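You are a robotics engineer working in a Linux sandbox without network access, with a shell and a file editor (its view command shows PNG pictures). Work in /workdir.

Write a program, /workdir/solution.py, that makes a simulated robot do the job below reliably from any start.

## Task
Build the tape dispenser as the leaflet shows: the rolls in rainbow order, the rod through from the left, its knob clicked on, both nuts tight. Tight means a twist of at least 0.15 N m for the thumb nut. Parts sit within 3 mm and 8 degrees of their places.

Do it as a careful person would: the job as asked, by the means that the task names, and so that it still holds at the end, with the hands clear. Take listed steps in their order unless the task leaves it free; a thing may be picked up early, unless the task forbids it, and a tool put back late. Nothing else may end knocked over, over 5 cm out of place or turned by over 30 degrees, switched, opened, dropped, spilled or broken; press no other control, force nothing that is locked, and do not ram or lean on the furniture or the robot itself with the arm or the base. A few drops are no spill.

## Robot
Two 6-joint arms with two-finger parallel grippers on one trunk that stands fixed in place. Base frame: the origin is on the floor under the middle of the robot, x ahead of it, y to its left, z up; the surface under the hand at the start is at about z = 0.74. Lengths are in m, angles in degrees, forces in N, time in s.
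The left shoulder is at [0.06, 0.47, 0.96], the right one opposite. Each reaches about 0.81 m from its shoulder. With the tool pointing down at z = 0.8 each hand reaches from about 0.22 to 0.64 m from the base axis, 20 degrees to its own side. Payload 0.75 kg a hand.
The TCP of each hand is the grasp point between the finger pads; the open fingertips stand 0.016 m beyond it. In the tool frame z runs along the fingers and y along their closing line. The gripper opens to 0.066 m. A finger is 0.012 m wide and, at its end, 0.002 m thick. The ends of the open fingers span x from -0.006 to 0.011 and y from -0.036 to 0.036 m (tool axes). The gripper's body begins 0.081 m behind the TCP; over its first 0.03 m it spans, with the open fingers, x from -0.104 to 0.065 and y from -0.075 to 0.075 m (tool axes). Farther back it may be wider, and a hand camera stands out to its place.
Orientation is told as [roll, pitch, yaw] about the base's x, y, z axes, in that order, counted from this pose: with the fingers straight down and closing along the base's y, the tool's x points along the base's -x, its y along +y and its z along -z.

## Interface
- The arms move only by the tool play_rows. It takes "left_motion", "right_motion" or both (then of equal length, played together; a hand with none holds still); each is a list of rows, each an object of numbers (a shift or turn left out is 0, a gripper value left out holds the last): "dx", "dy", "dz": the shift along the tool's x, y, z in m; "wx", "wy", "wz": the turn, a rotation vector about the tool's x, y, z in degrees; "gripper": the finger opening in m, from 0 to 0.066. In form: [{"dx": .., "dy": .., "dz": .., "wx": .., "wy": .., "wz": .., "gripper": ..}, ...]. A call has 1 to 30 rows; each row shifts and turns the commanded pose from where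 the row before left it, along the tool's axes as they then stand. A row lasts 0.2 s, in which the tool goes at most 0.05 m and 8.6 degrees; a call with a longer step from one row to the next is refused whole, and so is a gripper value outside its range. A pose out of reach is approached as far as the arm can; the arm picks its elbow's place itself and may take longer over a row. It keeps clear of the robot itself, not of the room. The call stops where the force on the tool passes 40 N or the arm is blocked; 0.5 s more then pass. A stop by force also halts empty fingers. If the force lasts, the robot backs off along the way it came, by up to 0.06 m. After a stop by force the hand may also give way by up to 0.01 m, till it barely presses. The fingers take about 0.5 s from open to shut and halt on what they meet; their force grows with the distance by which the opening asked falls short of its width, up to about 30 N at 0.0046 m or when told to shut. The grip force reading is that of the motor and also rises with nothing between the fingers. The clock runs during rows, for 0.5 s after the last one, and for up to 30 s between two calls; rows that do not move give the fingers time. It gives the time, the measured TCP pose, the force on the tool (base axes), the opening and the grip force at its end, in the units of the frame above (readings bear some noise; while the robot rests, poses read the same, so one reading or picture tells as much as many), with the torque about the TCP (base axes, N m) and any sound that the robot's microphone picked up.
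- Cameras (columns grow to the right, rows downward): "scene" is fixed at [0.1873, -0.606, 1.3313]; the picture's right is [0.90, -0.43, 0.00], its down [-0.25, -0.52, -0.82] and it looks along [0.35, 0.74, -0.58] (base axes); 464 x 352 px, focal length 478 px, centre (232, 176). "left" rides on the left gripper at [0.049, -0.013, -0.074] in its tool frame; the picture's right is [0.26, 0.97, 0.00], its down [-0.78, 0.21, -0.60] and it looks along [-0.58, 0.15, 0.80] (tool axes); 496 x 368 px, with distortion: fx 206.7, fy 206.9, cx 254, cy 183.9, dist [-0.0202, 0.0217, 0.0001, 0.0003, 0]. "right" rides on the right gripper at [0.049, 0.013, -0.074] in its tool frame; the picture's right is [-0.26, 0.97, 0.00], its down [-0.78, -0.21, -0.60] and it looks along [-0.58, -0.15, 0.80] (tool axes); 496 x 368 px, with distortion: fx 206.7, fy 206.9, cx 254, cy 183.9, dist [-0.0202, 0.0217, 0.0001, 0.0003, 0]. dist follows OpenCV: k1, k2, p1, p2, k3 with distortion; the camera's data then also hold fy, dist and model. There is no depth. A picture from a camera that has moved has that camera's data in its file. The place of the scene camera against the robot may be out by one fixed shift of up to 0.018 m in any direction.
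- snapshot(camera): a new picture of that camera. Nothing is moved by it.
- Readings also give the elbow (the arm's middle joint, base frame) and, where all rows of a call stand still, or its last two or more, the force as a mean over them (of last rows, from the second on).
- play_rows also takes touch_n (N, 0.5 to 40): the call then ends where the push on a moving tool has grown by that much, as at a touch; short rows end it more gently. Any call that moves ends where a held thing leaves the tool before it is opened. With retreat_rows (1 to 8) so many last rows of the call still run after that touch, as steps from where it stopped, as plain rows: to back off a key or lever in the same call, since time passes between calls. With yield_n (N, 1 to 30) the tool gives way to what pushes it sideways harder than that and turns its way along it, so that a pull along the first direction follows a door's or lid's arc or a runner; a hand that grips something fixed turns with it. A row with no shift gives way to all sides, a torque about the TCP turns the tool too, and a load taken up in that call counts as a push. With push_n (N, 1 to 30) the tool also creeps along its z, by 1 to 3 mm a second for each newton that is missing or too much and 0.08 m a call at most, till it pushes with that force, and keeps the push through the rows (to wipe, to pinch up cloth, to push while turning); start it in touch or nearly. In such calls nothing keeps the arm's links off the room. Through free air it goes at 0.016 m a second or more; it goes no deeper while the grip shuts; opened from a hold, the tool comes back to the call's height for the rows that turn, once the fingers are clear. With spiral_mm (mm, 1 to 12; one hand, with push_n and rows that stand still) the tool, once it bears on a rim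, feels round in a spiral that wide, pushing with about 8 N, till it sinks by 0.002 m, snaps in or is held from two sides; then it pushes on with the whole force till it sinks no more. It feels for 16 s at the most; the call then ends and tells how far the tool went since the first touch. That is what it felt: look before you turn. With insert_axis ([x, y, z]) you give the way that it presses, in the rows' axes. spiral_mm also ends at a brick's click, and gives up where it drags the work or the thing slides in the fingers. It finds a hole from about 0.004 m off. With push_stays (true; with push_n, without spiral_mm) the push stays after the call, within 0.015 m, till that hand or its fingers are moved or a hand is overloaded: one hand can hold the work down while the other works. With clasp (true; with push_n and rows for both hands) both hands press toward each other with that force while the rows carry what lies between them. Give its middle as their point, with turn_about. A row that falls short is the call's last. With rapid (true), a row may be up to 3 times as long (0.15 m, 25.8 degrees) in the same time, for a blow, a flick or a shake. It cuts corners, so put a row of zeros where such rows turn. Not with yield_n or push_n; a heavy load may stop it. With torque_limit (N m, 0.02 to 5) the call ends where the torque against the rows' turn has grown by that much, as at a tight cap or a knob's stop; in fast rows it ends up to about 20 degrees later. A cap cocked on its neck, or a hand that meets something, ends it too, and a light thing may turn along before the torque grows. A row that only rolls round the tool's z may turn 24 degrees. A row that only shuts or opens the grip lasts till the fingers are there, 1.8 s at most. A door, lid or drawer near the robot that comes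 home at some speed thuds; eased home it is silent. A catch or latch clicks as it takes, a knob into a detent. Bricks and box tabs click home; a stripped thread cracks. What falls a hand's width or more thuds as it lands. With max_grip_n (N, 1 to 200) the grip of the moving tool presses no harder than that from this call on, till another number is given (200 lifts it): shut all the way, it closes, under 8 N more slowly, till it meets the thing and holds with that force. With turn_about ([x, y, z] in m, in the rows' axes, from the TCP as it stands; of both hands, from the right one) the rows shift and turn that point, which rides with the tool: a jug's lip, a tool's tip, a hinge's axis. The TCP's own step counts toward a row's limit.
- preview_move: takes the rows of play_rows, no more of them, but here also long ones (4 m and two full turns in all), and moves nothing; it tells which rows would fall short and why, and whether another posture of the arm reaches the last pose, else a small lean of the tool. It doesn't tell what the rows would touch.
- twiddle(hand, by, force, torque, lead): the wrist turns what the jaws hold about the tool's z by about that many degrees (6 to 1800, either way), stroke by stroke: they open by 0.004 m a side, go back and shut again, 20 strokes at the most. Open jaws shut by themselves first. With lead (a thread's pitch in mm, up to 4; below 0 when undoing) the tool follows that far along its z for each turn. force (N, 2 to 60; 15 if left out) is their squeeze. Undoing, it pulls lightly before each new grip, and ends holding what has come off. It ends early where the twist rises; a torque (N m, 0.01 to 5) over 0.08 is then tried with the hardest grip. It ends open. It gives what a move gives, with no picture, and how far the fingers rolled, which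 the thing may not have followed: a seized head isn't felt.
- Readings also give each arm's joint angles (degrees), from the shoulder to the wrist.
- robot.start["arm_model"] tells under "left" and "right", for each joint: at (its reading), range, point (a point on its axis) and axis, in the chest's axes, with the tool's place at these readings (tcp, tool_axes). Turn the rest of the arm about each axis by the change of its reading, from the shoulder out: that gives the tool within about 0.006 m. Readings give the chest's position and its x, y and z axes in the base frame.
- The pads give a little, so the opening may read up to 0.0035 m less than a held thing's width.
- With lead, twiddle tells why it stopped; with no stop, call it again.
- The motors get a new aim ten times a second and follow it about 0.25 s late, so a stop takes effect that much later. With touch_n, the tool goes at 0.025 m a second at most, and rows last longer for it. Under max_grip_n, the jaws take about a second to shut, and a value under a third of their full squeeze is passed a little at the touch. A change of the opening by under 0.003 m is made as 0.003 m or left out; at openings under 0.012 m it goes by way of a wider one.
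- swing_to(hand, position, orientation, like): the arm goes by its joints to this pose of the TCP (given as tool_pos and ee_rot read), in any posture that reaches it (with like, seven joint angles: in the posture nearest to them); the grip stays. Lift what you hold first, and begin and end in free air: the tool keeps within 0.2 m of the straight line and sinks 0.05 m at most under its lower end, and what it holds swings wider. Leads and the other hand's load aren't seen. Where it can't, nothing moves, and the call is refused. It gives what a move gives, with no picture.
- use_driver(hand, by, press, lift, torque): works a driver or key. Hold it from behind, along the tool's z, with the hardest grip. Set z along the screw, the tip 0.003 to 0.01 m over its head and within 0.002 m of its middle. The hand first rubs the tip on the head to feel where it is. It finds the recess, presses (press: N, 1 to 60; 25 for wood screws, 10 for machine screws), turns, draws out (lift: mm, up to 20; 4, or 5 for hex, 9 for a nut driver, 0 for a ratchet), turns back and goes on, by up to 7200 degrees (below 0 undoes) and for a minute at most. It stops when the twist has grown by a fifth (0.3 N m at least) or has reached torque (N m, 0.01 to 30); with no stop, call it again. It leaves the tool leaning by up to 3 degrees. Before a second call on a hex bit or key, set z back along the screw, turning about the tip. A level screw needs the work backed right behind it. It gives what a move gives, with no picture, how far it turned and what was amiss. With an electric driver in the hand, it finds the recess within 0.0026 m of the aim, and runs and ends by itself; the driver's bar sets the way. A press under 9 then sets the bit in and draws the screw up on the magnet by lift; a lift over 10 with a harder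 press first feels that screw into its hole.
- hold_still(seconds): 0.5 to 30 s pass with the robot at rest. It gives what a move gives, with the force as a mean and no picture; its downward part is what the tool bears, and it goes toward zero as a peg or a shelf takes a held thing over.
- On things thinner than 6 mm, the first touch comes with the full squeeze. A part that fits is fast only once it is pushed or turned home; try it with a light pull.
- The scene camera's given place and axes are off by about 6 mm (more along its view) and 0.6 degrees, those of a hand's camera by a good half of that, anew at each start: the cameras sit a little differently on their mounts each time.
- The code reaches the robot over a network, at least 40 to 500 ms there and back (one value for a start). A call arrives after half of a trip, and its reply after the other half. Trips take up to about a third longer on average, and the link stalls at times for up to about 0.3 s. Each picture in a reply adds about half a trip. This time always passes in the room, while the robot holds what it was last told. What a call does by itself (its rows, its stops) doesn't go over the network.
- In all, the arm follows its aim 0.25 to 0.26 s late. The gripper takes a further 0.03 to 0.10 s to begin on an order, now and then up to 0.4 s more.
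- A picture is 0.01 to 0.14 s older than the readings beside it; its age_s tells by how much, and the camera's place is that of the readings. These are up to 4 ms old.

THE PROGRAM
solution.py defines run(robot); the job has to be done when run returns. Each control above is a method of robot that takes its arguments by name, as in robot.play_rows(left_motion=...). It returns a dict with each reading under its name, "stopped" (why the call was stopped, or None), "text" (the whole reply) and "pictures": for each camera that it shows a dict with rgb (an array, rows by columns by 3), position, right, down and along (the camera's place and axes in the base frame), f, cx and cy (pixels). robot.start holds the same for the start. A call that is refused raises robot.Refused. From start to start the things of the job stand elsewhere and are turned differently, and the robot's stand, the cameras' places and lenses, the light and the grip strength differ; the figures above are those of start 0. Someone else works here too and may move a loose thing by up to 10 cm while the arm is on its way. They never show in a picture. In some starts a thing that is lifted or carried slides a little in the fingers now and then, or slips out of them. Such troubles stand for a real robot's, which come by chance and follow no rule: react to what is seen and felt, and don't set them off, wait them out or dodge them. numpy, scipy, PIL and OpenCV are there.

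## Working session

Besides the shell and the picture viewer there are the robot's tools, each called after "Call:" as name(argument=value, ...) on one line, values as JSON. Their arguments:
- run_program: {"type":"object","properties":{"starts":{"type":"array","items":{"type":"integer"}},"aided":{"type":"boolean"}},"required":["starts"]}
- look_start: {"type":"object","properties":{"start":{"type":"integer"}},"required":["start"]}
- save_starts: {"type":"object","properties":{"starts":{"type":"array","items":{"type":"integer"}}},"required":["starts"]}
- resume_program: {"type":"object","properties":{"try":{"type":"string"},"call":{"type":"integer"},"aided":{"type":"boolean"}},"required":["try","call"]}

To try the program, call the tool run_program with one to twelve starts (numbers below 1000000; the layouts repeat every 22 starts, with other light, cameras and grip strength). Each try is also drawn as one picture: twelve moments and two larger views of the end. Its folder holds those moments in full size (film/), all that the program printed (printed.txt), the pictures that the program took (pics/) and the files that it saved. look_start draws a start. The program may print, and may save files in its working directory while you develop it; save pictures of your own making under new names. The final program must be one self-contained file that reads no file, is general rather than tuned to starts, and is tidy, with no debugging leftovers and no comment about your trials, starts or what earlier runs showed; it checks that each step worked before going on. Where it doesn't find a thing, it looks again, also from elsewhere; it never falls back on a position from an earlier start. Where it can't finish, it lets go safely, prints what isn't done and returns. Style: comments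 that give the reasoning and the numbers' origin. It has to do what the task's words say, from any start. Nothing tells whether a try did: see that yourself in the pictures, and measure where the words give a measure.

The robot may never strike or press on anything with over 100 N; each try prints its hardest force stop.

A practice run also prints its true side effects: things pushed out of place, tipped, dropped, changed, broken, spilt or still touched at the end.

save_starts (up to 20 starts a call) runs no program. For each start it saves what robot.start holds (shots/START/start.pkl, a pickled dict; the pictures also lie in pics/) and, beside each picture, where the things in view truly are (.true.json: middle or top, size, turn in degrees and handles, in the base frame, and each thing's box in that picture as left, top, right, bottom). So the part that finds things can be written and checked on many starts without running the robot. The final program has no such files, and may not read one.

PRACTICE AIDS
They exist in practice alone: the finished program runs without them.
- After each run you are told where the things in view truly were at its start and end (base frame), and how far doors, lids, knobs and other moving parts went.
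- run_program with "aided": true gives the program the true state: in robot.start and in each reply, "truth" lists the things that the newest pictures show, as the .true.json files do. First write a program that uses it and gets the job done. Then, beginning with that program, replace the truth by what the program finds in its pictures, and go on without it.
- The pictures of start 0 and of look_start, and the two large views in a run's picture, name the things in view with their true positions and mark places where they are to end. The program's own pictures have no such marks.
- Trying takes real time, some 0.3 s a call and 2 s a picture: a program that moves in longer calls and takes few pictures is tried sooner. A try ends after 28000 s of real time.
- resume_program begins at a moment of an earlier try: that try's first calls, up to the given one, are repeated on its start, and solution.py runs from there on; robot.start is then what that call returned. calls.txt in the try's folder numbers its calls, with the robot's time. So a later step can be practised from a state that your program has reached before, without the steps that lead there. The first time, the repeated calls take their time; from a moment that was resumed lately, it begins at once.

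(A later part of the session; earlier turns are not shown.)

```bash
cd /workdir && cat src/00_head.py src/10_shapes.py src/15_kinds.py
```

```text
"""Build the paper tape dispenser of the leaflet.

Lengths are in m and angles in degrees, except inside 6-vectors ("twists": a shift, then a
rotation vector in radians). Shapes are drawn in mm. Poses are 4x4 matrices, often stacked.
"""
import itertools
from contextlib import suppress
from functools import cached_property

import cv2
import numpy as np
from scipy.linalg import block_diag
from scipy.ndimage import gaussian_filter1d
from scipy.optimize import linear_sum_assignment
from scipy.sparse import csgraph, csr_matrix
from scipy.spatial import ConvexHull, KDTree
from scipy.spatial.transform import Rotation

cv2.setNumThreads(1)

MM = 0.001
DEG = np.pi / 180
TABLE = 0.74
X, Y, Z = np.eye(3)
EYE = np.eye(4)
TOOL_DOWN = np.diag([-1.0, 1.0, -1.0, 1.0])


class Trouble(Exception):
    """A step did not work out; the message says what was seen or felt."""


# ---------------------------------------------------------------------------- poses

def screw(twist):
    """The pose, or stack of poses, that a twist stands for."""
    twist = np.asarray(twist, float)
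    pose = np.tile(EYE, twist.shape[:-1] + (1, 1))
    turned = Rotation.from_rotvec(twist[..., 3:].reshape(-1, 3)).as_matrix()
    pose[..., :3, :3] = turned.reshape(twist.shape[:-1] + (3, 3))
    pose[..., :3, 3] = twist[..., :3]
    return pose


def twist_of(pose):
    return np.r_[pose[:3, 3], Rotation.from_matrix(pose[:3, :3]).as_rotvec()]


def turn(axis, degrees):
    x, y, z = axis
    cross = np.array([(0, -z, y, 0), (z, 0, -x, 0), (-y, x, 0, 0), (0, 0, 0, 0)])
    angle = np.radians(np.asarray(degrees, float))[..., None, None]
    return EYE + np.sin(angle) * cross + (1 - np.cos(angle)) * (cross @ cross)


def shift(offset):
    offset = np.asarray(offset, float)
    pose = np.tile(EYE, offset.shape[:-1] + (1, 1))
    pose[..., :3, 3] = offset
    return pose


def mm(x=0.0, y=0.0, z=0.0):
    return shift(np.stack(np.broadcast_arrays(x, y, z), -1) * MM)


def inv(pose):
    return np.linalg.inv(pose)


def carry(pose, points):
    """Points as a pose, or each of a stack of poses, moves them."""
    return points @ np.swapaxes(pose[..., :3, :3], -1, -2) + pose[..., None, :3, 3]


def norm(vectors):
    return np.linalg.norm(vectors, axis=-1)


def unit(vectors):
    return vectors / np.maximum(norm(vectors), 1e-12)[..., None]


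def dot(a, b):
    return np.einsum("...i,...i->...", a, b)


def angle_between(a, b):
    """The angle of the turn that leads from pose a to pose b."""
    trace = np.einsum("...ij,...ij->...", a[..., :3, :3], b[..., :3, :3])
    return np.degrees(np.arccos(np.clip((trace - 1) / 2, -1, 1)))


def adjoint(pose):
    """Maps a small twist in a pose's own axes to the same motion in the outer frame."""
    out = block_diag(pose[:3, :3], pose[:3, :3])
    out[:3, 3:] = np.cross(pose[:3, 3], pose[:3, :3].T).T
    return out


def spread(millimetres, degrees):
    """Standard deviations of a twist; each argument is one number or three."""
    return np.r_[np.ones(3) * millimetres * MM, np.ones(3) * degrees * DEG]


def combine(*stacks):
    """All products that take one pose from each stack."""
    out = EYE[None]
    for stack in stacks:
        out = (out[:, None] @ np.reshape(stack, (1, -1, 4, 4))).reshape(-1, 4, 4)
    return out


def blend(a, b, shares):
    """Poses on the straight way from pose a to pose b."""
    return a @ screw(np.multiply.outer(shares, twist_of(inv(a) @ b)))
# ---------------------------------------------------------------------------- shapes

class Hull:
    """A convex solid, as planes (for distances and sight lines) and as points on its edges."""

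    def __init__(self, corners, spacing=5.0):
        corners = np.asarray(corners, float) * MM
        hull = ConvexHull(corners)
        self.planes = np.unique(hull.equations.round(6), axis=0).astype(np.float32)
        self.corners = corners[hull.vertices]
        self.centre = (corners.min(0) + corners.max(0)) / 2
        self.radius = norm(corners - self.centre).max()
        points = [self.corners]
        for face, neighbours in enumerate(hull.neighbors):
            for k, other in enumerate(neighbours):
                if other > face and hull.equations[face, :3] @ hull.equations[other, :3] < 0.999:
                    a, b = corners[np.delete(hull.simplices[face], k)]
                    points.append(np.linspace(a, b, int(norm(b - a) / (spacing * MM)) + 2)[1:-1])
        self.points = np.vstack(points).astype(np.float32)

    def distance(self, points):
        """A lower bound of the distance, exact over the faces; below 0 inside."""
        flat = points.reshape(-1, 3).astype(np.float32)
        return (self.planes[:, :3] @ flat.T + self.planes[:, 3:]).max(0).reshape(points.shape[:-1])

    def gap(self, other, between):
        """Distance to another solid in each of a stack of poses, counted from this one; below 0 if they overlap."""
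        return np.minimum(self.distance(carry(between, other.points)).min(1),
                          other.distance(carry(inv(between), self.points)).min(1))

    def parted(self, other, between):
        """A quick lower bound of the gap: how far the other's corners all lie beyond one face."""
        return (carry(between, other.corners) @ self.planes[:, :3].T + self.planes[:, 3]).min(1).max(1)

    def blocks(self, eye, points, grow):
        """Which sight lines from the eye to the points pass through the solid, grown by so much."""
        outside = (self.planes[:, :3] @ eye + self.planes[:, 3] - grow)[:, None]
        rate = self.planes[:, :3] @ (points - eye).T
        crossing = -outside / np.where(rate == 0, 1e-12, rate)
        enter = np.where(rate < 0, crossing, 0).max(0)
        leave = np.where(rate >= 0, crossing, 1).min(0)
        return enter < leave


def block(xs, ys, zs):
    return list(itertools.product(xs, ys, zs))


def rectangle(x, y, width, depth):
    return np.array([(-1, -1), (1, -1), (1, 1), (-1, 1)]) * (width / 2, depth / 2) + (x, y)


def arc(x, y, radius, angles):
    return np.c_[x + radius * np.cos(np.radians(angles)), y + radius * np.sin(np.radians(angles))]


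def circle(radius, x=0.0, y=0.0, sides=20):
    """A polygon whose sides touch the circle, as edges are sampled in the middle of a side."""
    return arc(x, y, radius / np.cos(np.pi / sides), (np.arange(sides) + 0.5) * 360 / sides)


class Shape:
    """Convex solids, and samples of the edges that a camera sees on them.

    An edge sample is a row of: place (3), tangent (3), the normals of the two faces that meet
    there (3 + 3), the radius if it is the outline of a round side (else 0), and 1 if it is the rim
    of a recess, which is darker than the face around it.
    """

    def __init__(self, step=5.0):
        self.hulls = []
        self.edges = np.zeros((0, 14))
        self.step = step

    def line(self, a, b, first, second, frame, radius=0.0, dark=0):
        a, b = np.asarray(a, float), np.asarray(b, float)
        count = max(1, round(norm(b - a) / self.step))
        places = carry(frame, (a + np.outer((np.arange(count) + 0.5) / count, b - a)) * MM)
        rest = np.r_[(np.array([unit(b - a), first, second]) @ frame[:3, :3].T).ravel(), radius * MM, dark]
        self.edges = np.vstack([self.edges, np.c_[places, np.tile(rest, (count, 1))]])

    def solid(self, corners, frame=EYE, spacing=5.0):
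        self.hulls.append(Hull(carry(frame, np.array(corners, float) * MM) / MM, spacing))
        return self

    def rim(self, outline, z, up, frame=EYE, inner=False, dark=0):
        """The edge around a face at height z that looks up (+1) or down (-1), or around a hole in it."""
        for a, b in zip(outline, np.roll(outline, -1, 0)):
            side = up * Z if inner else unit(np.cross(np.r_[b - a, 0], Z))
            self.line(np.r_[a, z], np.r_[b, z], up * Z, side, frame, dark=dark)
        return self

    def prism(self, outline, low, high, frame=EYE):
        self.rim(outline, low, -1, frame).rim(outline, high, 1, frame)
        sides = unit(np.cross(np.c_[np.roll(outline, -1, 0) - outline, np.zeros(len(outline))], Z))
        for corner, before, after in zip(outline, np.roll(sides, 1, 0), sides):
            if before @ after < 0.5:
                self.line(np.r_[corner, low], np.r_[corner, high], before, after, frame)
        return self.solid([(*corner, z) for corner in outline for z in (low, high)], frame)

    def cylinder(self, radius, low, high, frame=EYE, bore=0.0):
        for z, up in ((low, -1), (high, 1)):
            self.rim(circle(radius, sides=int(np.clip(radius * 1.5, 8, 24))), z, up, frame)
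            if bore:
                self.rim(circle(bore, sides=int(np.clip(bore * 1.5, 8, 24))), z, up, frame, inner=True)
            self.line(low * Z, high * Z, 0 * Z, 0 * Z, frame, radius=up * radius)
        return self.solid([(*corner, z) for corner in circle(radius * 0.99, sides=12) for z in (low, high)], frame)

    def inset(self, millimetres):
        """Points of the solids' edges, drawn inward by so much along each axis."""
        return np.vstack([hull.points + np.sign(millimetres) * np.clip(hull.centre - hull.points, *np.multiply((-MM, MM), abs(millimetres)))
                          for hull in self.hulls])

    def facing(self, eye, rows=slice(None)):
        """Places and tangents of the edge samples, and which of them face an eye (or each of a stack)."""
        edges = self.edges[rows]
        tangent, radius = edges[:, 3:6], edges[:, 12:13]
        sight = eye[..., None, :] - edges[:, :3]
        seen = np.maximum(dot(sight, edges[:, 6:9]), dot(sight, edges[:, 9:12])) > 0.1 * norm(sight)
        places = edges[:, :3] + 0 * sight
        rounded = radius[:, 0] != 0
        if rounded.any():
            across = np.cross(tangent[rounded], sight[..., rounded, :])
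            lean = np.clip(radius[rounded] / norm(across)[..., None], -1, 1)
            across = unit(across)
            places[..., rounded, :] += radius[rounded] * (
                np.sqrt(1 - lean ** 2) * across + lean * np.cross(across, tangent[rounded]))
        return places, tangent, seen | rounded


# The kit, measured in pictures. The base's x runs from the leaflet's left to its right and its
# studs are at the front (-y). Plates, rolls, rod and knob all have the rod's axis as their own x.
ALONG_X = turn(unit(X + Y + Z), 120)  # a prism's x, y, z become y, z, x
BASE_TOP, AXIS_Y, AXIS_Z, ROLL_Z = 16.0, 24.0, 33.0, 31.0
SLOTS = [-80.5, -52.0, -26.0, 0.0, 26.0, 52.0, 80.5]
POCKETS = [-65.0, -39.0, -13.0, 13.0, 39.0, 65.0]
STUDS, STUD_Y, COLLAR_TOP, STUD_TOP = [-70.0, 70.0], -42.0, 28.0, 54.0
PLATE_FOOT = -28.0  # from the hole down to a plate's lower edge
RACK_SLOTS = [-93.0, -62.0, -31.0, 0.0, 31.0, 62.0, 93.0]
RACK_POCKETS = [-102.0, -68.0, -34.0, 0.0, 34.0, 68.0, 102.0]
RAINBOW = ["red", "orange", "yellow", "green", "blue", "violet"]


def slotted(shape, places, y):
    for k, x in enumerate(places):
        shape.rim(rectangle(x, y, 9.7 if k in (0, 6) else 4.7, 50.8), BASE_TOP, 1, inner=True, dark=1)
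    return shape


def base_shape():
    shape = slotted(Shape(6).prism(rectangle(0, 0, 190, 120), 0, BASE_TOP), SLOTS, AXIS_Y)
    for x in POCKETS:
        shape.rim(rectangle(x, AXIS_Y, 16.9, 28.1), BASE_TOP, 1, inner=True, dark=1)
    for x in STUDS:
        shape.cylinder(7, BASE_TOP, COLLAR_TOP, mm(x, STUD_Y)).cylinder(2.8, COLLAR_TOP, STUD_TOP, mm(x, STUD_Y))
    return shape


def plate_shape(thickness, height, rounding):
    top = PLATE_FOOT + height - rounding
    outline = np.vstack([[(-25, PLATE_FOOT), (25, PLATE_FOOT)],
                         arc(25 - rounding, top, rounding, np.linspace(0, 90, 6)),
                         arc(rounding - 25, top, rounding, np.linspace(90, 180, 6))])
    shape = Shape(4).prism(outline, -thickness / 2, thickness / 2, ALONG_X)
    for side in (-1, 1):
        shape.rim(circle(6.9, sides=12), side * thickness / 2, side, ALONG_X, inner=True)
    return shape


def roll_rack_shape():
    shape = Shape(6).prism(rectangle(0, 0, 240, 50), 0, 14)
    for x in RACK_POCKETS[1:-1]:  # one end has the knob's pocket, so both are left out
        shape.rim(rectangle(x, 0, 18, 28), 14, 1, inner=True, dark=1)
    return shape


def rest_shape():
    shape = Shape(6).prism(rectangle(0, 0, 200, 75), 0, 4)
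    for x in (-45, 55):
        shape.prism(rectangle(x, 0, 10, 75), 4, 16).solid(block((x - 5, x + 5), (14, 34.5), (16, 21)))
    return shape


def bar_shape():
    shape = Shape(5).prism(rectangle(0, 0, 170, 18), -6, 6)
    for x, side in itertools.product(STUDS, (-1, 1)):
        shape.rim(circle(3.5, x, sides=8), 6 * side, side, inner=True)
    return shape


SHAPES = {
    "base": base_shape(),
    "plate rack": slotted(Shape(6).prism(rectangle(0, 0, 220, 66), 0, BASE_TOP), RACK_SLOTS, 0),
    "roll rack": roll_rack_shape(),
    "rest": rest_shape(),
    "roll": Shape(4).cylinder(20.8, -7.5, 7.5, ALONG_X, bore=15.6),
    "divider": plate_shape(4, 54, 15),
    "end plate": plate_shape(9, 62, 15),
    "rod": Shape(5).cylinder(10.6, -100.6, -81.2, ALONG_X).cylinder(6, -81.2, 98, ALONG_X),
    "knob": Shape(3).cylinder(10.8, -9.7, 9.7, ALONG_X).rim(circle(6.3, sides=12), -9.7, -1, ALONG_X, inner=True),
    "bar": bar_shape(),
    "nut": Shape(3).cylinder(12.1, -2.3, 7.5, bore=2.6).cylinder(7.5, -7.5, -2.3),
}

# The hand in its tool frame, from the robot's description and its own pictures. A finger is drawn
# from its inner tip outward; its inner face leans away by 5 degrees, so flat things are held at the tip.
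FINGERTIP = 16.3
WIDE = 0.066
PAD_X = 2.5  # the middle of the fingertip is this far beside the TCP


def finger_shape(side):
    return (Shape()
            .solid(np.array(block((-2.5, 7.5), (0, 2), [FINGERTIP]) + block((-17, 19), (5.5, 21), [-38])) * (1, side, 1), spacing=3)
            .solid(np.array(block((-17, 20), (5.5, 27), [-38]) + block((-23, 28), (7, 30), (-47, -81))) * (1, side, 1), spacing=10))


def palm_shape(side):
    return (Shape()
            .solid(block((-32, 32), (-75, 75), (-81, -112)), spacing=15)  # the fingers' rail
            .solid(block((30, 66), (-5 * side, 31 * side), (-66, -108)), spacing=15)  # the camera
            .solid(block((-106, -30), (-25, 25), (-81, -155)), spacing=15)  # the bracket opposite
            .solid(block((-34, 34), (-34, 34), (-112, -230)), spacing=25))


FINGERS = {side: finger_shape(side) for side in (-1, 1)}
FOREARM = Shape().solid(block((-35, 35), (-45, 45), (-310, 20)), spacing=30)

# The beam that carries the arms stands over the table's near edge. This is its upper front edge,
# with 8 mm added, as the robot holds its arms that far off it.
BEAM_X, BEAM_Z = 185.0, 842.0
BEAM = Shape().solid(block((-100, BEAM_X), (-380, 380), (700, BEAM_Z)), spacing=10)
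# ---------------------------------------------------------------------------- how things lie and are held

CARRIERS = ["base", "plate rack", "roll rack", "rest"]
LONG = CARRIERS + ["rod", "bar"]
PLATES = ["divider", "end plate"]
KIT = CARRIERS + 2 * ["end plate"] + 5 * ["divider"] + 6 * ["roll"] + ["knob", "rod", "bar", "nut", "nut"]

FLIPS = turn(Z, (0, 180))
SPINS = np.arange(0, 360, 10)
PINCH = FLIPS @ TOOL_DOWN @ mm(-PAD_X, 0, -FINGERTIP)  # from above, fingertips at the origin, closing along y
ON_END = turn(Y, (90, -90))

# Turns that leave a thing as it was.
SYMMETRY = {"base": EYE, "plate rack": FLIPS, "roll rack": FLIPS, "rest": EYE,
            "roll": combine(FLIPS, turn(X, SPINS)), "divider": FLIPS, "end plate": FLIPS,
            "rod": turn(X, SPINS), "knob": turn(X, SPINS), "bar": combine(FLIPS, turn(X, (0, 180))), "nut": turn(Z, SPINS)}

# The ways in which a thing can rest on a level surface through the origin.
RESTS = {"base": [EYE], "plate rack": [EYE], "roll rack": [EYE], "rest": [EYE],
         "roll": [mm(z=7.5) @ ON_END[0], mm(z=21)],
         "divider": [mm(z=2) @ ON_END[0], mm(z=-PLATE_FOOT), mm(z=25) @ turn(X, 90)],
         "end plate": [mm(z=4.5) @ ON_END[0], mm(z=-PLATE_FOOT), mm(z=25) @ turn(X, 90)],
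         "rod": [mm(z=8.8) @ turn(Y, 1.6)],
         "knob": [*(mm(z=10) @ ON_END), mm(z=11)],
         "bar": [mm(z=6), mm(z=9) @ turn(X, 90)],
         "nut": [mm(z=7.5), mm(z=12.3) @ ON_END[0], mm(z=7.5) @ turn(X, 180)]}

# How far a thing is expected to move between two looks.
ON_TABLE = np.diag(spread((4, 4, 0.02), (0.01, 0.01, 3)))
ANYHOW = np.diag(spread(3, 6))
IN_HAND = np.diag(spread((1.5, 0.7, 1.5), (2, 3, 1)))  # about the fingertips, in the tool's axes
TIPS = mm(PAD_X, 0, FINGERTIP - 3)


def play_of(thing):
    if isinstance(thing.parent, Arm):
        return adjoint(inv(thing.local) @ TIPS) @ IN_HAND
    return ON_TABLE if thing.kind in CARRIERS else ANYHOW / 2


# Where each kind of part can sit on the base or a rack.
SEATS = {("divider", "base"): mm(SLOTS[1:-1], AXIS_Y, AXIS_Z), ("divider", "plate rack"): mm(RACK_SLOTS[1:-1], 0, AXIS_Z),
         ("end plate", "base"): mm(SLOTS[::6], AXIS_Y, AXIS_Z), ("end plate", "plate rack"): mm(RACK_SLOTS[::6], 0, AXIS_Z),
         ("roll", "base"): mm(POCKETS, AXIS_Y, ROLL_Z), ("roll", "roll rack"): mm(RACK_POCKETS, 0, 28.8),
         ("rod", "base"): mm([-4], AXIS_Y, AXIS_Z), ("rod", "rest"): mm(0, 24.5, 22) @ FLIPS,
         ("knob", "base"): mm([95], AXIS_Y, AXIS_Z), ("knob", "roll rack"): FLIPS @ mm(102, 0, 21),
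         ("bar", "base"): mm([0], STUD_Y, 34), ("bar", "rest"): mm([0], -22, 22),
         ("nut", "base"): mm(STUDS, STUD_Y, 47.5)}
ROD_TIP = 101.0  # from the rod's middle
RUN_UP = {"rod": -200.0, "knob": 32.0}  # so far (mm) from its seat, either is 20 mm short of meeting anything


class Seat:
    """A place for a thing: on a carrier (the base or a rack), or on the table if that is None."""

    def __init__(self, carrier, local):
        self.carrier, self.local = carrier, local

    @property
    def pose(self):
        return self.carrier.pose @ self.local if self.carrier else self.local

    def has(self, thing, millimetres=2.8, degrees=7.5):
        """Whether a thing sits here; the task allows 3 mm and 8 degrees."""
        return bool(norm(thing.pose[:3, 3] - self.pose[:3, 3]) < millimetres * MM
                    and skew(thing.kind, thing.pose, self.pose) < degrees)


def skew(kind, a, b):
    """The angle between two poses of a thing, its symmetry aside."""
    if kind in ("roll", "rod", "knob", "nut"):
        cosine = (inv(a) @ b).diagonal()[2 if kind == "nut" else 0]
        return np.degrees(np.arccos(np.clip(abs(cosine) if kind == "roll" else cosine, -1, 1)))
    return angle_between(combine(a, SYMMETRY[kind]), b).min()


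def free_seats(world, kind):
    seats = [Seat(carrier, local) for carrier in world.things for local in SEATS.get((kind, carrier.kind), ())]
    return [seat for seat in seats if not any(seat.has(other, 8, 181) for other in world.all(kind, "knob"))]


class Grasps:
    """Ways to hold one kind of thing: tool poses in its axes, its width there, and the cost of fitting it so held."""

    def __init__(self):
        self.poses, self.widths, self.costs = np.zeros((0, 4, 4)), np.zeros(0), np.zeros(0)

    def add(self, frame, leans, beyond, width, cost=0.0):
        """Close along a frame's y, the hand leaning toward its x, with the fingertips some mm beyond its origin."""
        poses = combine(frame, turn(Y, leans), mm(z=-beyond), PINCH)
        self.poses = np.r_[self.poses, poses]
        self.widths = np.r_[self.widths, np.full(len(poses), width * MM)]
        self.costs = np.r_[self.costs, np.full(len(poses), cost)]
        return self


FACES = turn(Z, 90)
LEANS = np.arange(-50, 51, 10)
UNABLE = 1000.0  # the cost of what cannot be done
# A leaning fingertip meets a round side 2 mm past its widest, so it must reach at least that far.
# The rod's head and the knob end next to an end plate, so there the hand has to lean outward.
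GRASPS = {
    "base": Grasps().add(mm((-13, 13), AXIS_Y - 3, BASE_TOP) @ FACES, (-20, 0, 20), 4.5, 35),
    "roll": Grasps().add(mm(z=11) @ FACES, 0, 0, 15).add(EYE, (0, 20, 35, 45, 55, 70, 90), 3.5, 42, 0.3),
    "divider": Grasps().add(mm(z=20) @ FACES, LEANS, 0, 4).add(EYE, (-90, -50, -40, 40, 50, 90), 0, 50, 4),
    "end plate": Grasps().add(mm(z=23) @ FACES, LEANS, 0, 9).add(EYE, (-90, -50, -40, 40, 50, 90), 1, 50, 4),
    "rod": Grasps().add(mm(-93), LEANS[:5], 4, 22).add(mm((-65, -15, 30)), LEANS, 4, 12, UNABLE),
    "knob": Grasps().add(mm(2), (15, 30, 45, 55), 3.5, 22).add(EYE, (-90, -70, -45, -20, 0, 70, 90), 3.5, 22, UNABLE),
    "bar": (Grasps().add(EYE, LEANS[5:], 2.5, 18).add(mm(45), LEANS, 2.5, 18, 1)
            .add(combine(mm((0, 45)), turn(X, (-12, 12))), LEANS, 2.5, 18, 3)),
    "nut": Grasps().add(mm(z=2.5), np.arange(0, 181, 15), 3, 24),
}
```

```bash
cd /workdir && cat src/20_arm.py src/30_vision.py
```

```text
# ---------------------------------------------------------------------------- kinematics

# Link lengths and the upper arm's crank, as robot.start["arm_model"] gives them.
UPPER_ARM, CRANK, LOWER_ARM, HAND = 0.30585, 11.227, 0.3, 0.1998


class Arm:
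    """One arm: its kinematics, its latest readings, and how the real arm differs from them.

    The readings are off by a fixed amount in each joint (offsets) and in the arm's footing (root),
    and the camera sits a little off its mount. All three are estimated from the pictures.
    "Read" poses are in the robot's own terms; all others are where things really are.
    """

    def __init__(self, name, start):
        model = start["arm_model"][name]
        self.name = name
        self.side = -1 if name == "left" else 1
        self.shoulder = np.add(model["point"][1], start["chest position"])
        self.palm = palm_shape(self.side)
        self.offsets, self.root = np.zeros(6), EYE
        self.update(start)
        self.read_mount = inv(self.read_pose) @ camera_pose(start["pictures"][name])
        self.mount = self.read_mount
        self.command, self.in_step = self.read_pose, False  # the commanded pose, and whether it is known exactly
        self.trim = np.zeros(6)

    def update(self, reply):
        self.read_pose = shift(reply[self.name + "_tool_pos"])
        turned = Rotation.from_euler("xyz", reply[self.name + "_ee_rot"], degrees=True)
        self.read_pose[:3, :3] = turned.as_matrix() @ TOOL_DOWN[:3, :3]
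        self.joints = self.inverse(self.read_pose)
        self.width = reply[self.name + "_width"]
        self.force = np.array(reply[self.name + "_force"])

    def links(self, joints):
        """Read poses of the wrist's centre (z along the forearm) and of the tool."""
        q = np.moveaxis(joints, -1, 0)
        wrist = (shift(self.shoulder) @ turn(Z, self.side * q[0]) @ turn(Y, q[1] + CRANK) @ shift(UPPER_ARM * Z)
                 @ turn(Y, q[2] - CRANK) @ shift(LOWER_ARM * Z) @ turn(Z, self.side * q[3]))
        return wrist, wrist @ turn(Y, q[4]) @ turn(Z, self.side * q[5]) @ shift(HAND * Z)

    def forward(self, joints):
        return self.links(joints)[1]

    def reach(self, wrists):
        """The first three joints for read places of the wrist, elbow up. Out of reach, the arm is straight."""
        wrists = wrists - self.shoulder
        cosine = (dot(wrists, wrists) - UPPER_ARM ** 2 - LOWER_ARM ** 2) / (2 * UPPER_ARM * LOWER_ARM)
        bend = np.arccos(np.clip(cosine, -1, 1))
        lean = (np.arctan2(norm(wrists[..., :2]), wrists[..., 2])
                - np.arctan2(LOWER_ARM * np.sin(bend), UPPER_ARM + LOWER_ARM * np.cos(bend)))
        swing = np.arctan2(wrists[..., 1], wrists[..., 0])
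        return self.side * np.degrees(swing), np.degrees(lean) - CRANK, np.degrees(bend) + CRANK

    def inverse(self, read_pose):
        """Joints for a read pose of the tool, with the wrist bent forward."""
        waist, shoulder, elbow = self.reach(read_pose[..., :3, 3] - HAND * read_pose[..., :3, 2])
        rest = turn(Y, -shoulder - elbow) @ turn(Z, -self.side * waist) @ read_pose
        return np.stack([waist, shoulder, elbow,
                         self.side * np.degrees(np.arctan2(rest[..., 1, 2], rest[..., 0, 2])),
                         np.degrees(np.arccos(np.clip(rest[..., 2, 2], -1, 1))),
                         self.side * np.degrees(np.arctan2(rest[..., 2, 1], -rest[..., 2, 0]))], -1)

    def levers(self, joints, point=EYE):
        """How a point on the tool moves (m a radian) with each joint."""
        places = (self.forward(joints + 0.01 * np.eye(7, 6)) @ point)[:, :3, 3]
        return (places[:6] - places[6]) / (0.01 * DEG)

    def lag(self, joints):
        """How far the commands must lead the joints to bear the arm's weight, and beyond that to overcome friction.

        Both grow with the lever that the hand has on a joint. The numbers are fitted to commands and readings.
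        """
        lever = -self.levers(joints)[:, 2]
        sag = self.trim + np.array([0, 0.3, -0.03, 0.03, -0.1, -0.05]) - lever * (0, 3.45, 0.95, 1.8, 1.6, 0)
        return sag, np.array([0.14, 0.25, 0.4, 0.13, 0.22, 0.15]) + np.abs(lever) * (0, 1.95, 0, 0.9, 1, 0)

    def pose_at(self, joints):
        return self.root @ self.forward(joints + self.offsets)

    def joints_for(self, pose):
        return self.inverse(inv(self.root) @ pose) - self.offsets

    @property
    def pose(self):
        return self.pose_at(self.joints)

    def solids(self, joints, width):
        """(shape, pose) of the fingers, the hand's body and the forearm."""
        wrist, tool = (self.root @ link for link in self.links(joints + self.offsets))
        fingers = [(FINGERS[side], tool @ mm(y=side * width / 2 / MM)) for side in (-1, 1)]
        return fingers + [(self.palm, tool), (FOREARM, wrist)]


def camera_pose(picture):
    pose = shift(picture["position"])
    axes = np.array([picture["right"], picture["down"], picture["along"]]).T
    pose[:3, :3] = Rotation.from_matrix(axes).as_matrix()
    return pose
# ---------------------------------------------------------------------------- pictures

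EDGE_BINS = 8  # directions told apart when edges are looked up


class Picture:
    """A picture from a hand's camera, with the arms' readings at its time."""

    def __init__(self, data, arm, arms):
        self.rgb, self.arm = data["rgb"], arm
        self.focal = np.array([data["f"], data["fy"]])
        self.centre = np.array([data["cx"], data["cy"]]) - 0.5
        self.lens = np.array(data["dist"], float)
        self.size = np.array(self.rgb.shape[1::-1])
        self.joints = {each: each.joints for each in arms}
        self.widths = {each: each.width for each in arms}
        self.joints[arm] = arm.inverse(camera_pose(data) @ inv(arm.read_mount))
        self.aim(EYE)

    def aim(self, jitter):
        """Place the camera by the latest estimate of the arm's errors, and a small error of this picture alone."""
        self.jitter = jitter
        self.pose = self.arm.pose_at(self.joints[self.arm]) @ self.arm.mount @ jitter

    def pixels(self, local):
        """Pixels of points given in the camera's own axes; what lies behind it lands far outside."""
        flat = local[..., :2] / np.maximum(local[..., 2:], 1e-6)
        x, y = flat[..., 0], flat[..., 1]
        r2 = np.minimum(x * x + y * y, 4.0)
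        k1, k2, p1, p2, k3 = self.lens
        gain = 1 + r2 * (k1 + r2 * (k2 + r2 * k3)) + 2 * np.clip(p1 * y + p2 * x, -0.1, 0.1)
        return np.stack([x * gain + p2 * r2, y * gain + p1 * r2], -1) * self.focal + self.centre

    def project(self, points):
        return self.pixels((points - self.pose[:3, 3]) @ self.pose[:3, :3])

    def rays(self, pixels):
        """Unit sight lines in the camera's own axes."""
        scaled = ((np.asarray(pixels, float) - self.centre) / self.focal).reshape(-1, 1, 2)
        flat = cv2.undistortPoints(scaled, np.eye(3), self.lens)[:, 0]
        return unit(np.c_[flat, np.ones(len(flat))])

    def inside(self, pixels, margin=3):
        return ((pixels > margin) & (pixels < self.size - 1 - margin)).all(-1)

    def cover(self, solids, grow):
        """Mask of what the given (shape, pose) pairs cover, grown by some pixels."""
        mask = np.zeros(self.rgb.shape[:2], np.uint8)
        for shape, pose in solids:
            for hull in shape.hulls:
                local = carry(inv(self.pose) @ pose, hull.points)
                local = local[local[:, 2] > 0.004]
                if len(local) > 2:
                    outline = cv2.convexHull(np.clip(self.pixels(local), -4000, 4000).round().astype(np.int32))
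                    cv2.fillConvexPoly(mask, outline, 1)
        return cv2.dilate(mask, np.ones((2 * grow + 1,) * 2, np.uint8)) > 0

    def robot_solids(self):
        """What of the robot can stand in this picture; a hand's camera sees only its fingers."""
        return [(BEAM, EYE)] + [solid for arm, joints in self.joints.items()
                                for solid in arm.solids(joints, self.widths[arm])[:2 if arm is self.arm else 4]]

    @cached_property
    def hidden(self):
        """Mask of the robot and of the picture's border, where nothing is known."""
        mask = self.cover(self.robot_solids(), 4)
        mask[[0, -1]] = mask[:, [0, -1]] = True
        return mask

    @cached_property
    def glare(self):
        return cv2.erode(self.rgb[..., 1], np.ones((3, 3))) > 242

    def index(self, pixels):
        """Rows and columns of the nearest pixels; what lies outside gets the border."""
        nearest = np.clip(pixels + 0.5, 0, self.size - 1).astype(np.int32)
        return nearest[..., 1], nearest[..., 0]

    def tints(self):
        """Colours as complex numbers: the angle is the hue, the size is the saturation."""
        rgb = cv2.GaussianBlur(self.rgb, (0, 0), 0.8).astype(np.float32)
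        return rgb @ np.exp(2j * np.pi / 3 * np.arange(3)).astype(np.complex64) / (rgb.mean(2) + 5)

    @cached_property
    def features(self):
        """Brightness and two colour differences, scaled so that a faint edge is about 1 a pixel.

        Colour counts more than brightness, as shadows and highlights hardly change it.
        """
        rgb = self.rgb.astype(np.float32)
        red, green, blue = cv2.split(rgb / (rgb.mean(2, keepdims=True) + 25))
        bright = rgb.mean(2) / (np.percentile(rgb[::8, ::8], 75) + 20)
        colours = cv2.GaussianBlur(cv2.merge([red - blue, 1.3 * green - 0.65 * (red + blue)]), (0, 0), 0.6)
        return np.dstack([bright, colours]).astype(np.float32) * 28

    @cached_property
    def edge_distance(self):
        """For each edge direction, every pixel's distance (in quarter pixels) to such an edge; 255 if hidden."""
        smooth = cv2.GaussianBlur(self.features, (0, 0), 0.6)
        dx, dy = (cv2.Scharr(smooth, cv2.CV_32F, *order) / 32 for order in ((1, 0), (0, 1)))
        along, across = dot(dx, dx) - dot(dy, dy), 2 * dot(dx, dy)
        strength, angle = np.hypot(along, across) ** 0.5, np.arctan2(across, along) / 2
        edges = cv2.Canny(*((100 * strength * part(angle)).astype(np.int16) for part in (np.cos, np.sin)),
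                          60, 110, L2gradient=True) > 0
        maps = []
        for k in range(EDGE_BINS):
            like = edges & ~self.hidden & (np.cos(2 * (angle - k * np.pi / EDGE_BINS)) > 0.72)
            distance = cv2.distanceTransform((~like).astype(np.uint8), cv2.DIST_L2, 3)
            maps.append(np.where(self.hidden, 255, np.minimum(distance, 63) * 4).astype(np.uint8))
        return np.array(maps)


def sample(image, pixels):
    """Values of an image at a two-dimensional array of pixels."""
    return cv2.remap(image, pixels.astype(np.float32), None, cv2.INTER_LINEAR, borderMode=cv2.BORDER_REPLICATE)


def edges_across(features, pixels, normals, dark, reach):
    """Offsets (in pixels, along each normal) and strengths of the three clearest edges within reach."""
    steps = np.arange(-reach - 1.5, reach + 1.6, 0.5)
    line = pixels[:, None] + steps[:, None] * normals[:, None]
    sideways = (normals[:, ::-1] * (1, -1))[:, None]
    profile = sum(sample(features, line + k * sideways) for k in (-1.2, 0, 1.2)) / 3
    slope = (profile[:, 3:] - profile[:, :-3]) / 1.5
    strength = np.where(dark[:, None] & (slope[..., 0] < 0), 0, norm(slope))
    before, here, after = strength[:, :-2], strength[:, 1:-1], strength[:, 2:]
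    peak = np.where((here > before) & (here >= after) & (here > 0.6), here, 0)
    offset = steps[2:-3] + 0.25 + 0.25 * (before - after) / np.minimum(before - 2 * here + after, -1e-6)
    best = np.argsort(-peak, 1)[:, :3]
    peak, offset = np.take_along_axis(peak, best, 1), np.take_along_axis(offset, best, 1)
    return np.where(peak > 0.2 * peak[:, :1], offset, 99.0), peak


class Thing:
    """A rigid thing. Its pose is kept relative to what carries it: a thing, an arm, or the room."""

    def __init__(self, kind, first_column):
        self.kind = self.name = kind
        self.shape = SHAPES[kind]
        self.local, self.parent = EYE, None
        self.number = None  # a roll's place in the rainbow
        self.mishaps = 0
        self.columns = slice(first_column, first_column + 6)

    def pose_in(self, picture=None):
        if isinstance(self.parent, Arm):
            return self.parent.pose_at(picture.joints[self.parent] if picture else self.parent.joints) @ self.local
        return self.parent.pose_in(picture) @ self.local if self.parent else self.local

    pose = property(pose_in)


class World:
    """The arms' errors and the poses of all things, as one Gaussian estimate that pictures refine."""

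    def __init__(self, start):
        self.arms = [Arm(name, start) for name in ("left", "right")]
        self.kit = [Thing(kind, 36 + 6 * k) for k, kind in enumerate(KIT)]
        self.things = []  # those whose place is known
        self.random = np.random.default_rng(0)
        self.mat = {}  # its colour in each camera
        self.clutter = None
        # 18 numbers for each arm, as large as the robot's description says: joint offsets, camera mount, footing.
        arm = np.r_[np.array([0.6, 0.6, 0.6, 2, 2, 3]) * DEG, spread(3, 0.35), spread(4, 0.3)]
        self.covariance = np.diag(np.r_[arm, arm, np.ones(6 * len(KIT))] ** 2)

    def save(self):
        return ([(arm.offsets, arm.mount, arm.root) for arm in self.arms], self.covariance.copy(),
                [(thing.local, thing.parent) for thing in self.kit], self.things)

    def restore(self, saved, pictures=()):
        errors, covariance, places, self.things = saved
        self.covariance = covariance.copy()
        for arm, each in zip(self.arms, errors):
            arm.offsets, arm.mount, arm.root = each
        for thing, each in zip(self.kit, places):
            thing.local, thing.parent = each
        for picture in pictures:
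            picture.aim(EYE)

    def set(self, thing, pose, doubt, parent=None):
        """Put a thing into the estimate, with what rides on it, and forget where it was."""
        self.things = [each for each in self.kit if each in self.things or thing in (each, each.parent)]
        thing.local, thing.parent = (inv(parent.pose) @ pose if parent else pose), parent
        self.covariance[thing.columns] = self.covariance[:, thing.columns] = 0
        self.loosen(thing, doubt)

    def loosen(self, thing, doubt):
        """Allow for a thing having moved; the doubt's columns are the twists that are to be expected."""
        self.covariance[thing.columns, thing.columns] += doubt @ doubt.T

    def forget(self, thing):
        """Take a thing out of the estimate; its pose stays as the last known one."""
        self.things = [other for other in self.things if thing not in (other, other.parent)]
        thing.local, thing.parent = thing.pose, None

    def load(self, arm):
        """The thing in a hand, or None."""
        return next((thing for thing in self.things if thing.parent is arm), None)

    def all(self, *kinds):
        return [thing for thing in self.things if thing.kind in kinds]

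    def step(self, change, pictures):
        """Apply a small change of all numbers; each picture's own jitter follows the lasting ones."""
        for arm, part in zip(self.arms, change[:36].reshape(2, 3, 6)):
            arm.offsets = arm.offsets + part[0] / DEG
            arm.mount = arm.mount @ screw(part[1])
            arm.root = arm.root @ shift(arm.shoulder) @ screw(part[2]) @ shift(-arm.shoulder)
        for thing in self.things:
            thing.local = thing.local @ screw(change[thing.columns])
        for picture, part in zip(pictures, change[len(self.covariance):].reshape(-1, 6)):
            picture.aim(picture.jitter @ screw(part))

    def tool_rates(self, arm, joints, size):
        """How a hand moves in the room with each number of the estimate."""
        rates, first = np.zeros((6, size)), 18 * self.arms.index(arm)
        moved = arm.pose_at(joints + 0.01 * np.eye(6)) @ inv(arm.pose_at(joints))
        rates[:, first:first + 6] = np.c_[moved[:, :3, 3], moved[:, (2, 0, 1), (1, 2, 0)]].T / (0.01 * DEG)
        rates[:, first + 12:first + 18] = adjoint(arm.root @ shift(arm.shoulder))
        return rates

    def camera_rates(self, picture, size):
        rates, first = self.tool_rates(picture.arm, picture.joints[picture.arm], size), 18 * self.arms.index(picture.arm) + 6
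        rates[:, first:first + 6] = adjoint(picture.pose)
        return rates

    def thing_rates(self, thing, picture, size):
        if thing is None:
            return np.zeros((6, size))
        if isinstance(thing, Arm):
            return self.tool_rates(thing, picture.joints[thing], size)
        rates = self.thing_rates(thing.parent, picture, size)
        rates[:, thing.columns] = adjoint(thing.pose_in(picture))
        return rates

    def tie(self, pictures):
        """Find the arms' and cameras' errors roughly, from any spots that two pictures share.

        The two sight lines to one spot have to meet. This needs no knowledge of the things, and
        brings all pictures close enough together for edges to be matched.
        """
        sift, spots = cv2.SIFT_create(500, contrastThreshold=0.02), []
        for picture in pictures:
            clear = ~picture.cover(picture.robot_solids(), 8)
            keys, looks = sift.detectAndCompute(cv2.cvtColor(picture.rgb, cv2.COLOR_RGB2GRAY), clear.astype(np.uint8))
            spots.append((picture.rays([key.pt for key in keys]), np.sqrt(looks)) if len(keys) > 5 else None)
        which, rays = [], []
        for i, j in itertools.combinations([k for k, found in enumerate(spots) if found], 2):
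            for best, second in cv2.BFMatcher().knnMatch(spots[i][1], spots[j][1], 2):
                if best.distance < 0.72 * second.distance:
                    which.append((i, j))
                    rays.append((spots[i][0][best.queryIdx], spots[j][0][best.trainIdx]))
        which, rays = np.array(which), np.array(rays)
        size = len(self.covariance)
        prior, total = inv(self.covariance), np.zeros(size)
        for tolerance in np.geomspace(0.06, 0.003, 14):  # radians; 0.005 is a pixel
            poses = np.array([picture.pose for picture in pictures])[which]
            eyes, sights = poses[..., :3, 3], dot(poses[..., :3, :3], rays[:, :, None])
            normal, apart = np.cross(sights[:, 0], sights[:, 1]), eyes[:, 1] - eyes[:, 0]
            depths = dot(np.cross(apart[:, None], sights[:, ::-1]), normal[:, None]) / (dot(normal, normal)[:, None] + 1e-12)
            spot = (eyes + depths[..., None] * sights).mean(1)
            across = unit(normal) / np.maximum(norm(depths), 0.05)[:, None]
            miss = dot(apart, across)
            weight = ((depths.min(1) > 0.06) & (depths.max(1) < 2) & (spot[:, 2] > TABLE - 0.01 - 2 * tolerance)
                      & (norm(normal) > 0.1)) / (1 + (miss / tolerance) ** 2) ** 2 / max(tolerance, 0.008) ** 2
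            rates = np.array([self.camera_rates(picture, size) for picture in pictures])
            lever = np.c_[across, np.cross(spot, across)]
            slope = np.einsum("ni,nij->nj", lever, rates[which[:, 1]] - rates[which[:, 0]])
            change = -np.linalg.solve(prior + (slope.T * weight) @ slope, prior @ total + slope.T @ (weight * miss))
            total += change
            self.step(np.r_[change, np.zeros(6 * len(pictures))], pictures)

    def visible(self, picture, things):
        """For each thing: the rows of its edge samples that the picture should show, with places and tangents."""
        eye, found = picture.pose[:3, 3], []
        for thing in things:
            pose = thing.pose_in(picture)
            places, tangents, seen = thing.shape.facing((inv(pose) @ picture.pose)[:3, 3])
            places, tangents = carry(pose, places), tangents @ pose[:3, :3].T
            pixels = picture.project(places)
            seen &= picture.inside(pixels) & ~picture.glare[picture.index(pixels)]
            seen &= np.abs(dot(tangents, unit(places - eye))) < 0.95
            found.append((np.flatnonzero(seen), places[seen], tangents[seen]))
        places = np.vstack([each[1] for each in found])
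        sights, hidden = unit(places - eye), np.zeros(len(places), bool)
        # Things are shrunk so that they do not hide their own edges; the robot's rough outline is grown.
        solids = [(thing.shape, thing.pose_in(picture), -0.8 * MM) for thing in self.things]
        for shape, pose, grow in solids + [(*solid, 1.0 * MM) for solid in picture.robot_solids()]:
            back = inv(pose)
            for hull in shape.hulls:
                towards = pose[:3, :3] @ hull.centre + pose[:3, 3] - eye
                near = np.flatnonzero(~hidden & (towards @ towards - (sights @ towards) ** 2 < hull.radius ** 2))
                if len(near):
                    hidden[near] = hull.blocks((back @ picture.pose)[:3, 3], carry(back, places[near]), grow)
        parts = np.split(~hidden, np.cumsum([len(each[0]) for each in found])[:-1])
        return [tuple(column[keep] for column in each) for each, keep in zip(found, parts)]

    def match(self, picture, things, reach):
        """For each thing in view: its edge samples (own axes), their pixels and normals, and edges near them."""
        out = []
        for thing, (rows, places, tangents) in zip(things, self.visible(picture, things)):
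            if len(rows) >= 4:
                pixels = picture.project(places)
                along = unit(picture.project(places + 0.1 * MM * tangents) - pixels)
                normals = along[:, ::-1] * (-1, 1)
                offsets, strengths = edges_across(picture.features, pixels, normals, thing.shape.edges[rows, 13] > 0, reach)
                out.append((thing, carry(inv(thing.pose_in(picture)), places), pixels, normals, offsets, strengths))
        return out

    def adjust(self, pictures, things, reach=5.0):
        """Pull the estimate onto the things' edges in the pictures, which lie within reach (pixels).

        Returns for each thing the share of its visible edge samples that found an edge, and their number.
        """
        lasting = len(self.covariance)
        size = lasting + 6 * len(pictures)
        # Readings are steady to 0.1 mm, and the arm gives a little as friction loads it.
        prior = block_diag(inv(self.covariance), np.diag(np.tile(spread(0.15, 0.05), len(pictures)) ** -2.0))
        total, support = np.zeros(size), {}
        for picture in pictures:
            picture.aim(EYE)
        for window, tolerances in ((reach, np.geomspace(reach * 0.7, 1.2, 4)), (2.5, (1.2, 0.9, 0.8))):
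            matches = []
            for k, picture in enumerate(pictures):
                camera = self.camera_rates(picture, size)
                camera[:, lasting + 6 * k:lasting + 6 * k + 6] = adjoint(picture.pose)
                matches += [(picture, self.thing_rates(found[0], picture, size) - camera, *found)
                            for found in self.match(picture, things, window)]
            for tolerance in tolerances:
                information, pull = prior.copy(), prior @ total
                support = {thing: np.zeros(2) for thing in things}
                for picture, rates, thing, local, pixels, normals, offsets, strengths in matches:
                    places = carry(thing.pose_in(picture), local)
                    moved = dot(picture.project(places + 0.01 * MM * np.eye(4, 3)[:, None]) - pixels, normals)
                    gradient = (moved[:3] - moved[3]).T / (0.01 * MM)
                    misses = moved[3][:, None] - offsets
                    weights = strengths / (strengths + 1.5) / (1 + (misses / tolerance) ** 2) ** 2
                    miss = np.take_along_axis(misses, weights.argmax(1)[:, None], 1)[:, 0]
                    # Neighbouring samples err alike, so each counts as if it were off by 1.3 pixels.
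                    weight = weights.max(1) / max(1.3, tolerance) ** 2
                    lever = np.c_[gradient, np.cross(places, gradient)]
                    used = np.flatnonzero(rates.any(0))
                    slope = lever @ rates[:, used]
                    information[np.ix_(used, used)] += (slope.T * weight) @ slope
                    pull[used] += slope.T @ (weight * miss)
                    support[thing] += (np.abs(miss) < np.maximum(1, 0.6 * MM * norm(gradient))).sum(), len(miss)
                change = -np.linalg.solve(information, pull)
                total += change
                self.step(change, pictures)
        covariance = inv(information)[:lasting, :lasting]
        self.covariance = (covariance + covariance.T) / 2
        return {thing: (hits / max(count, 1), int(count)) for thing, (hits, count) in support.items()}
```

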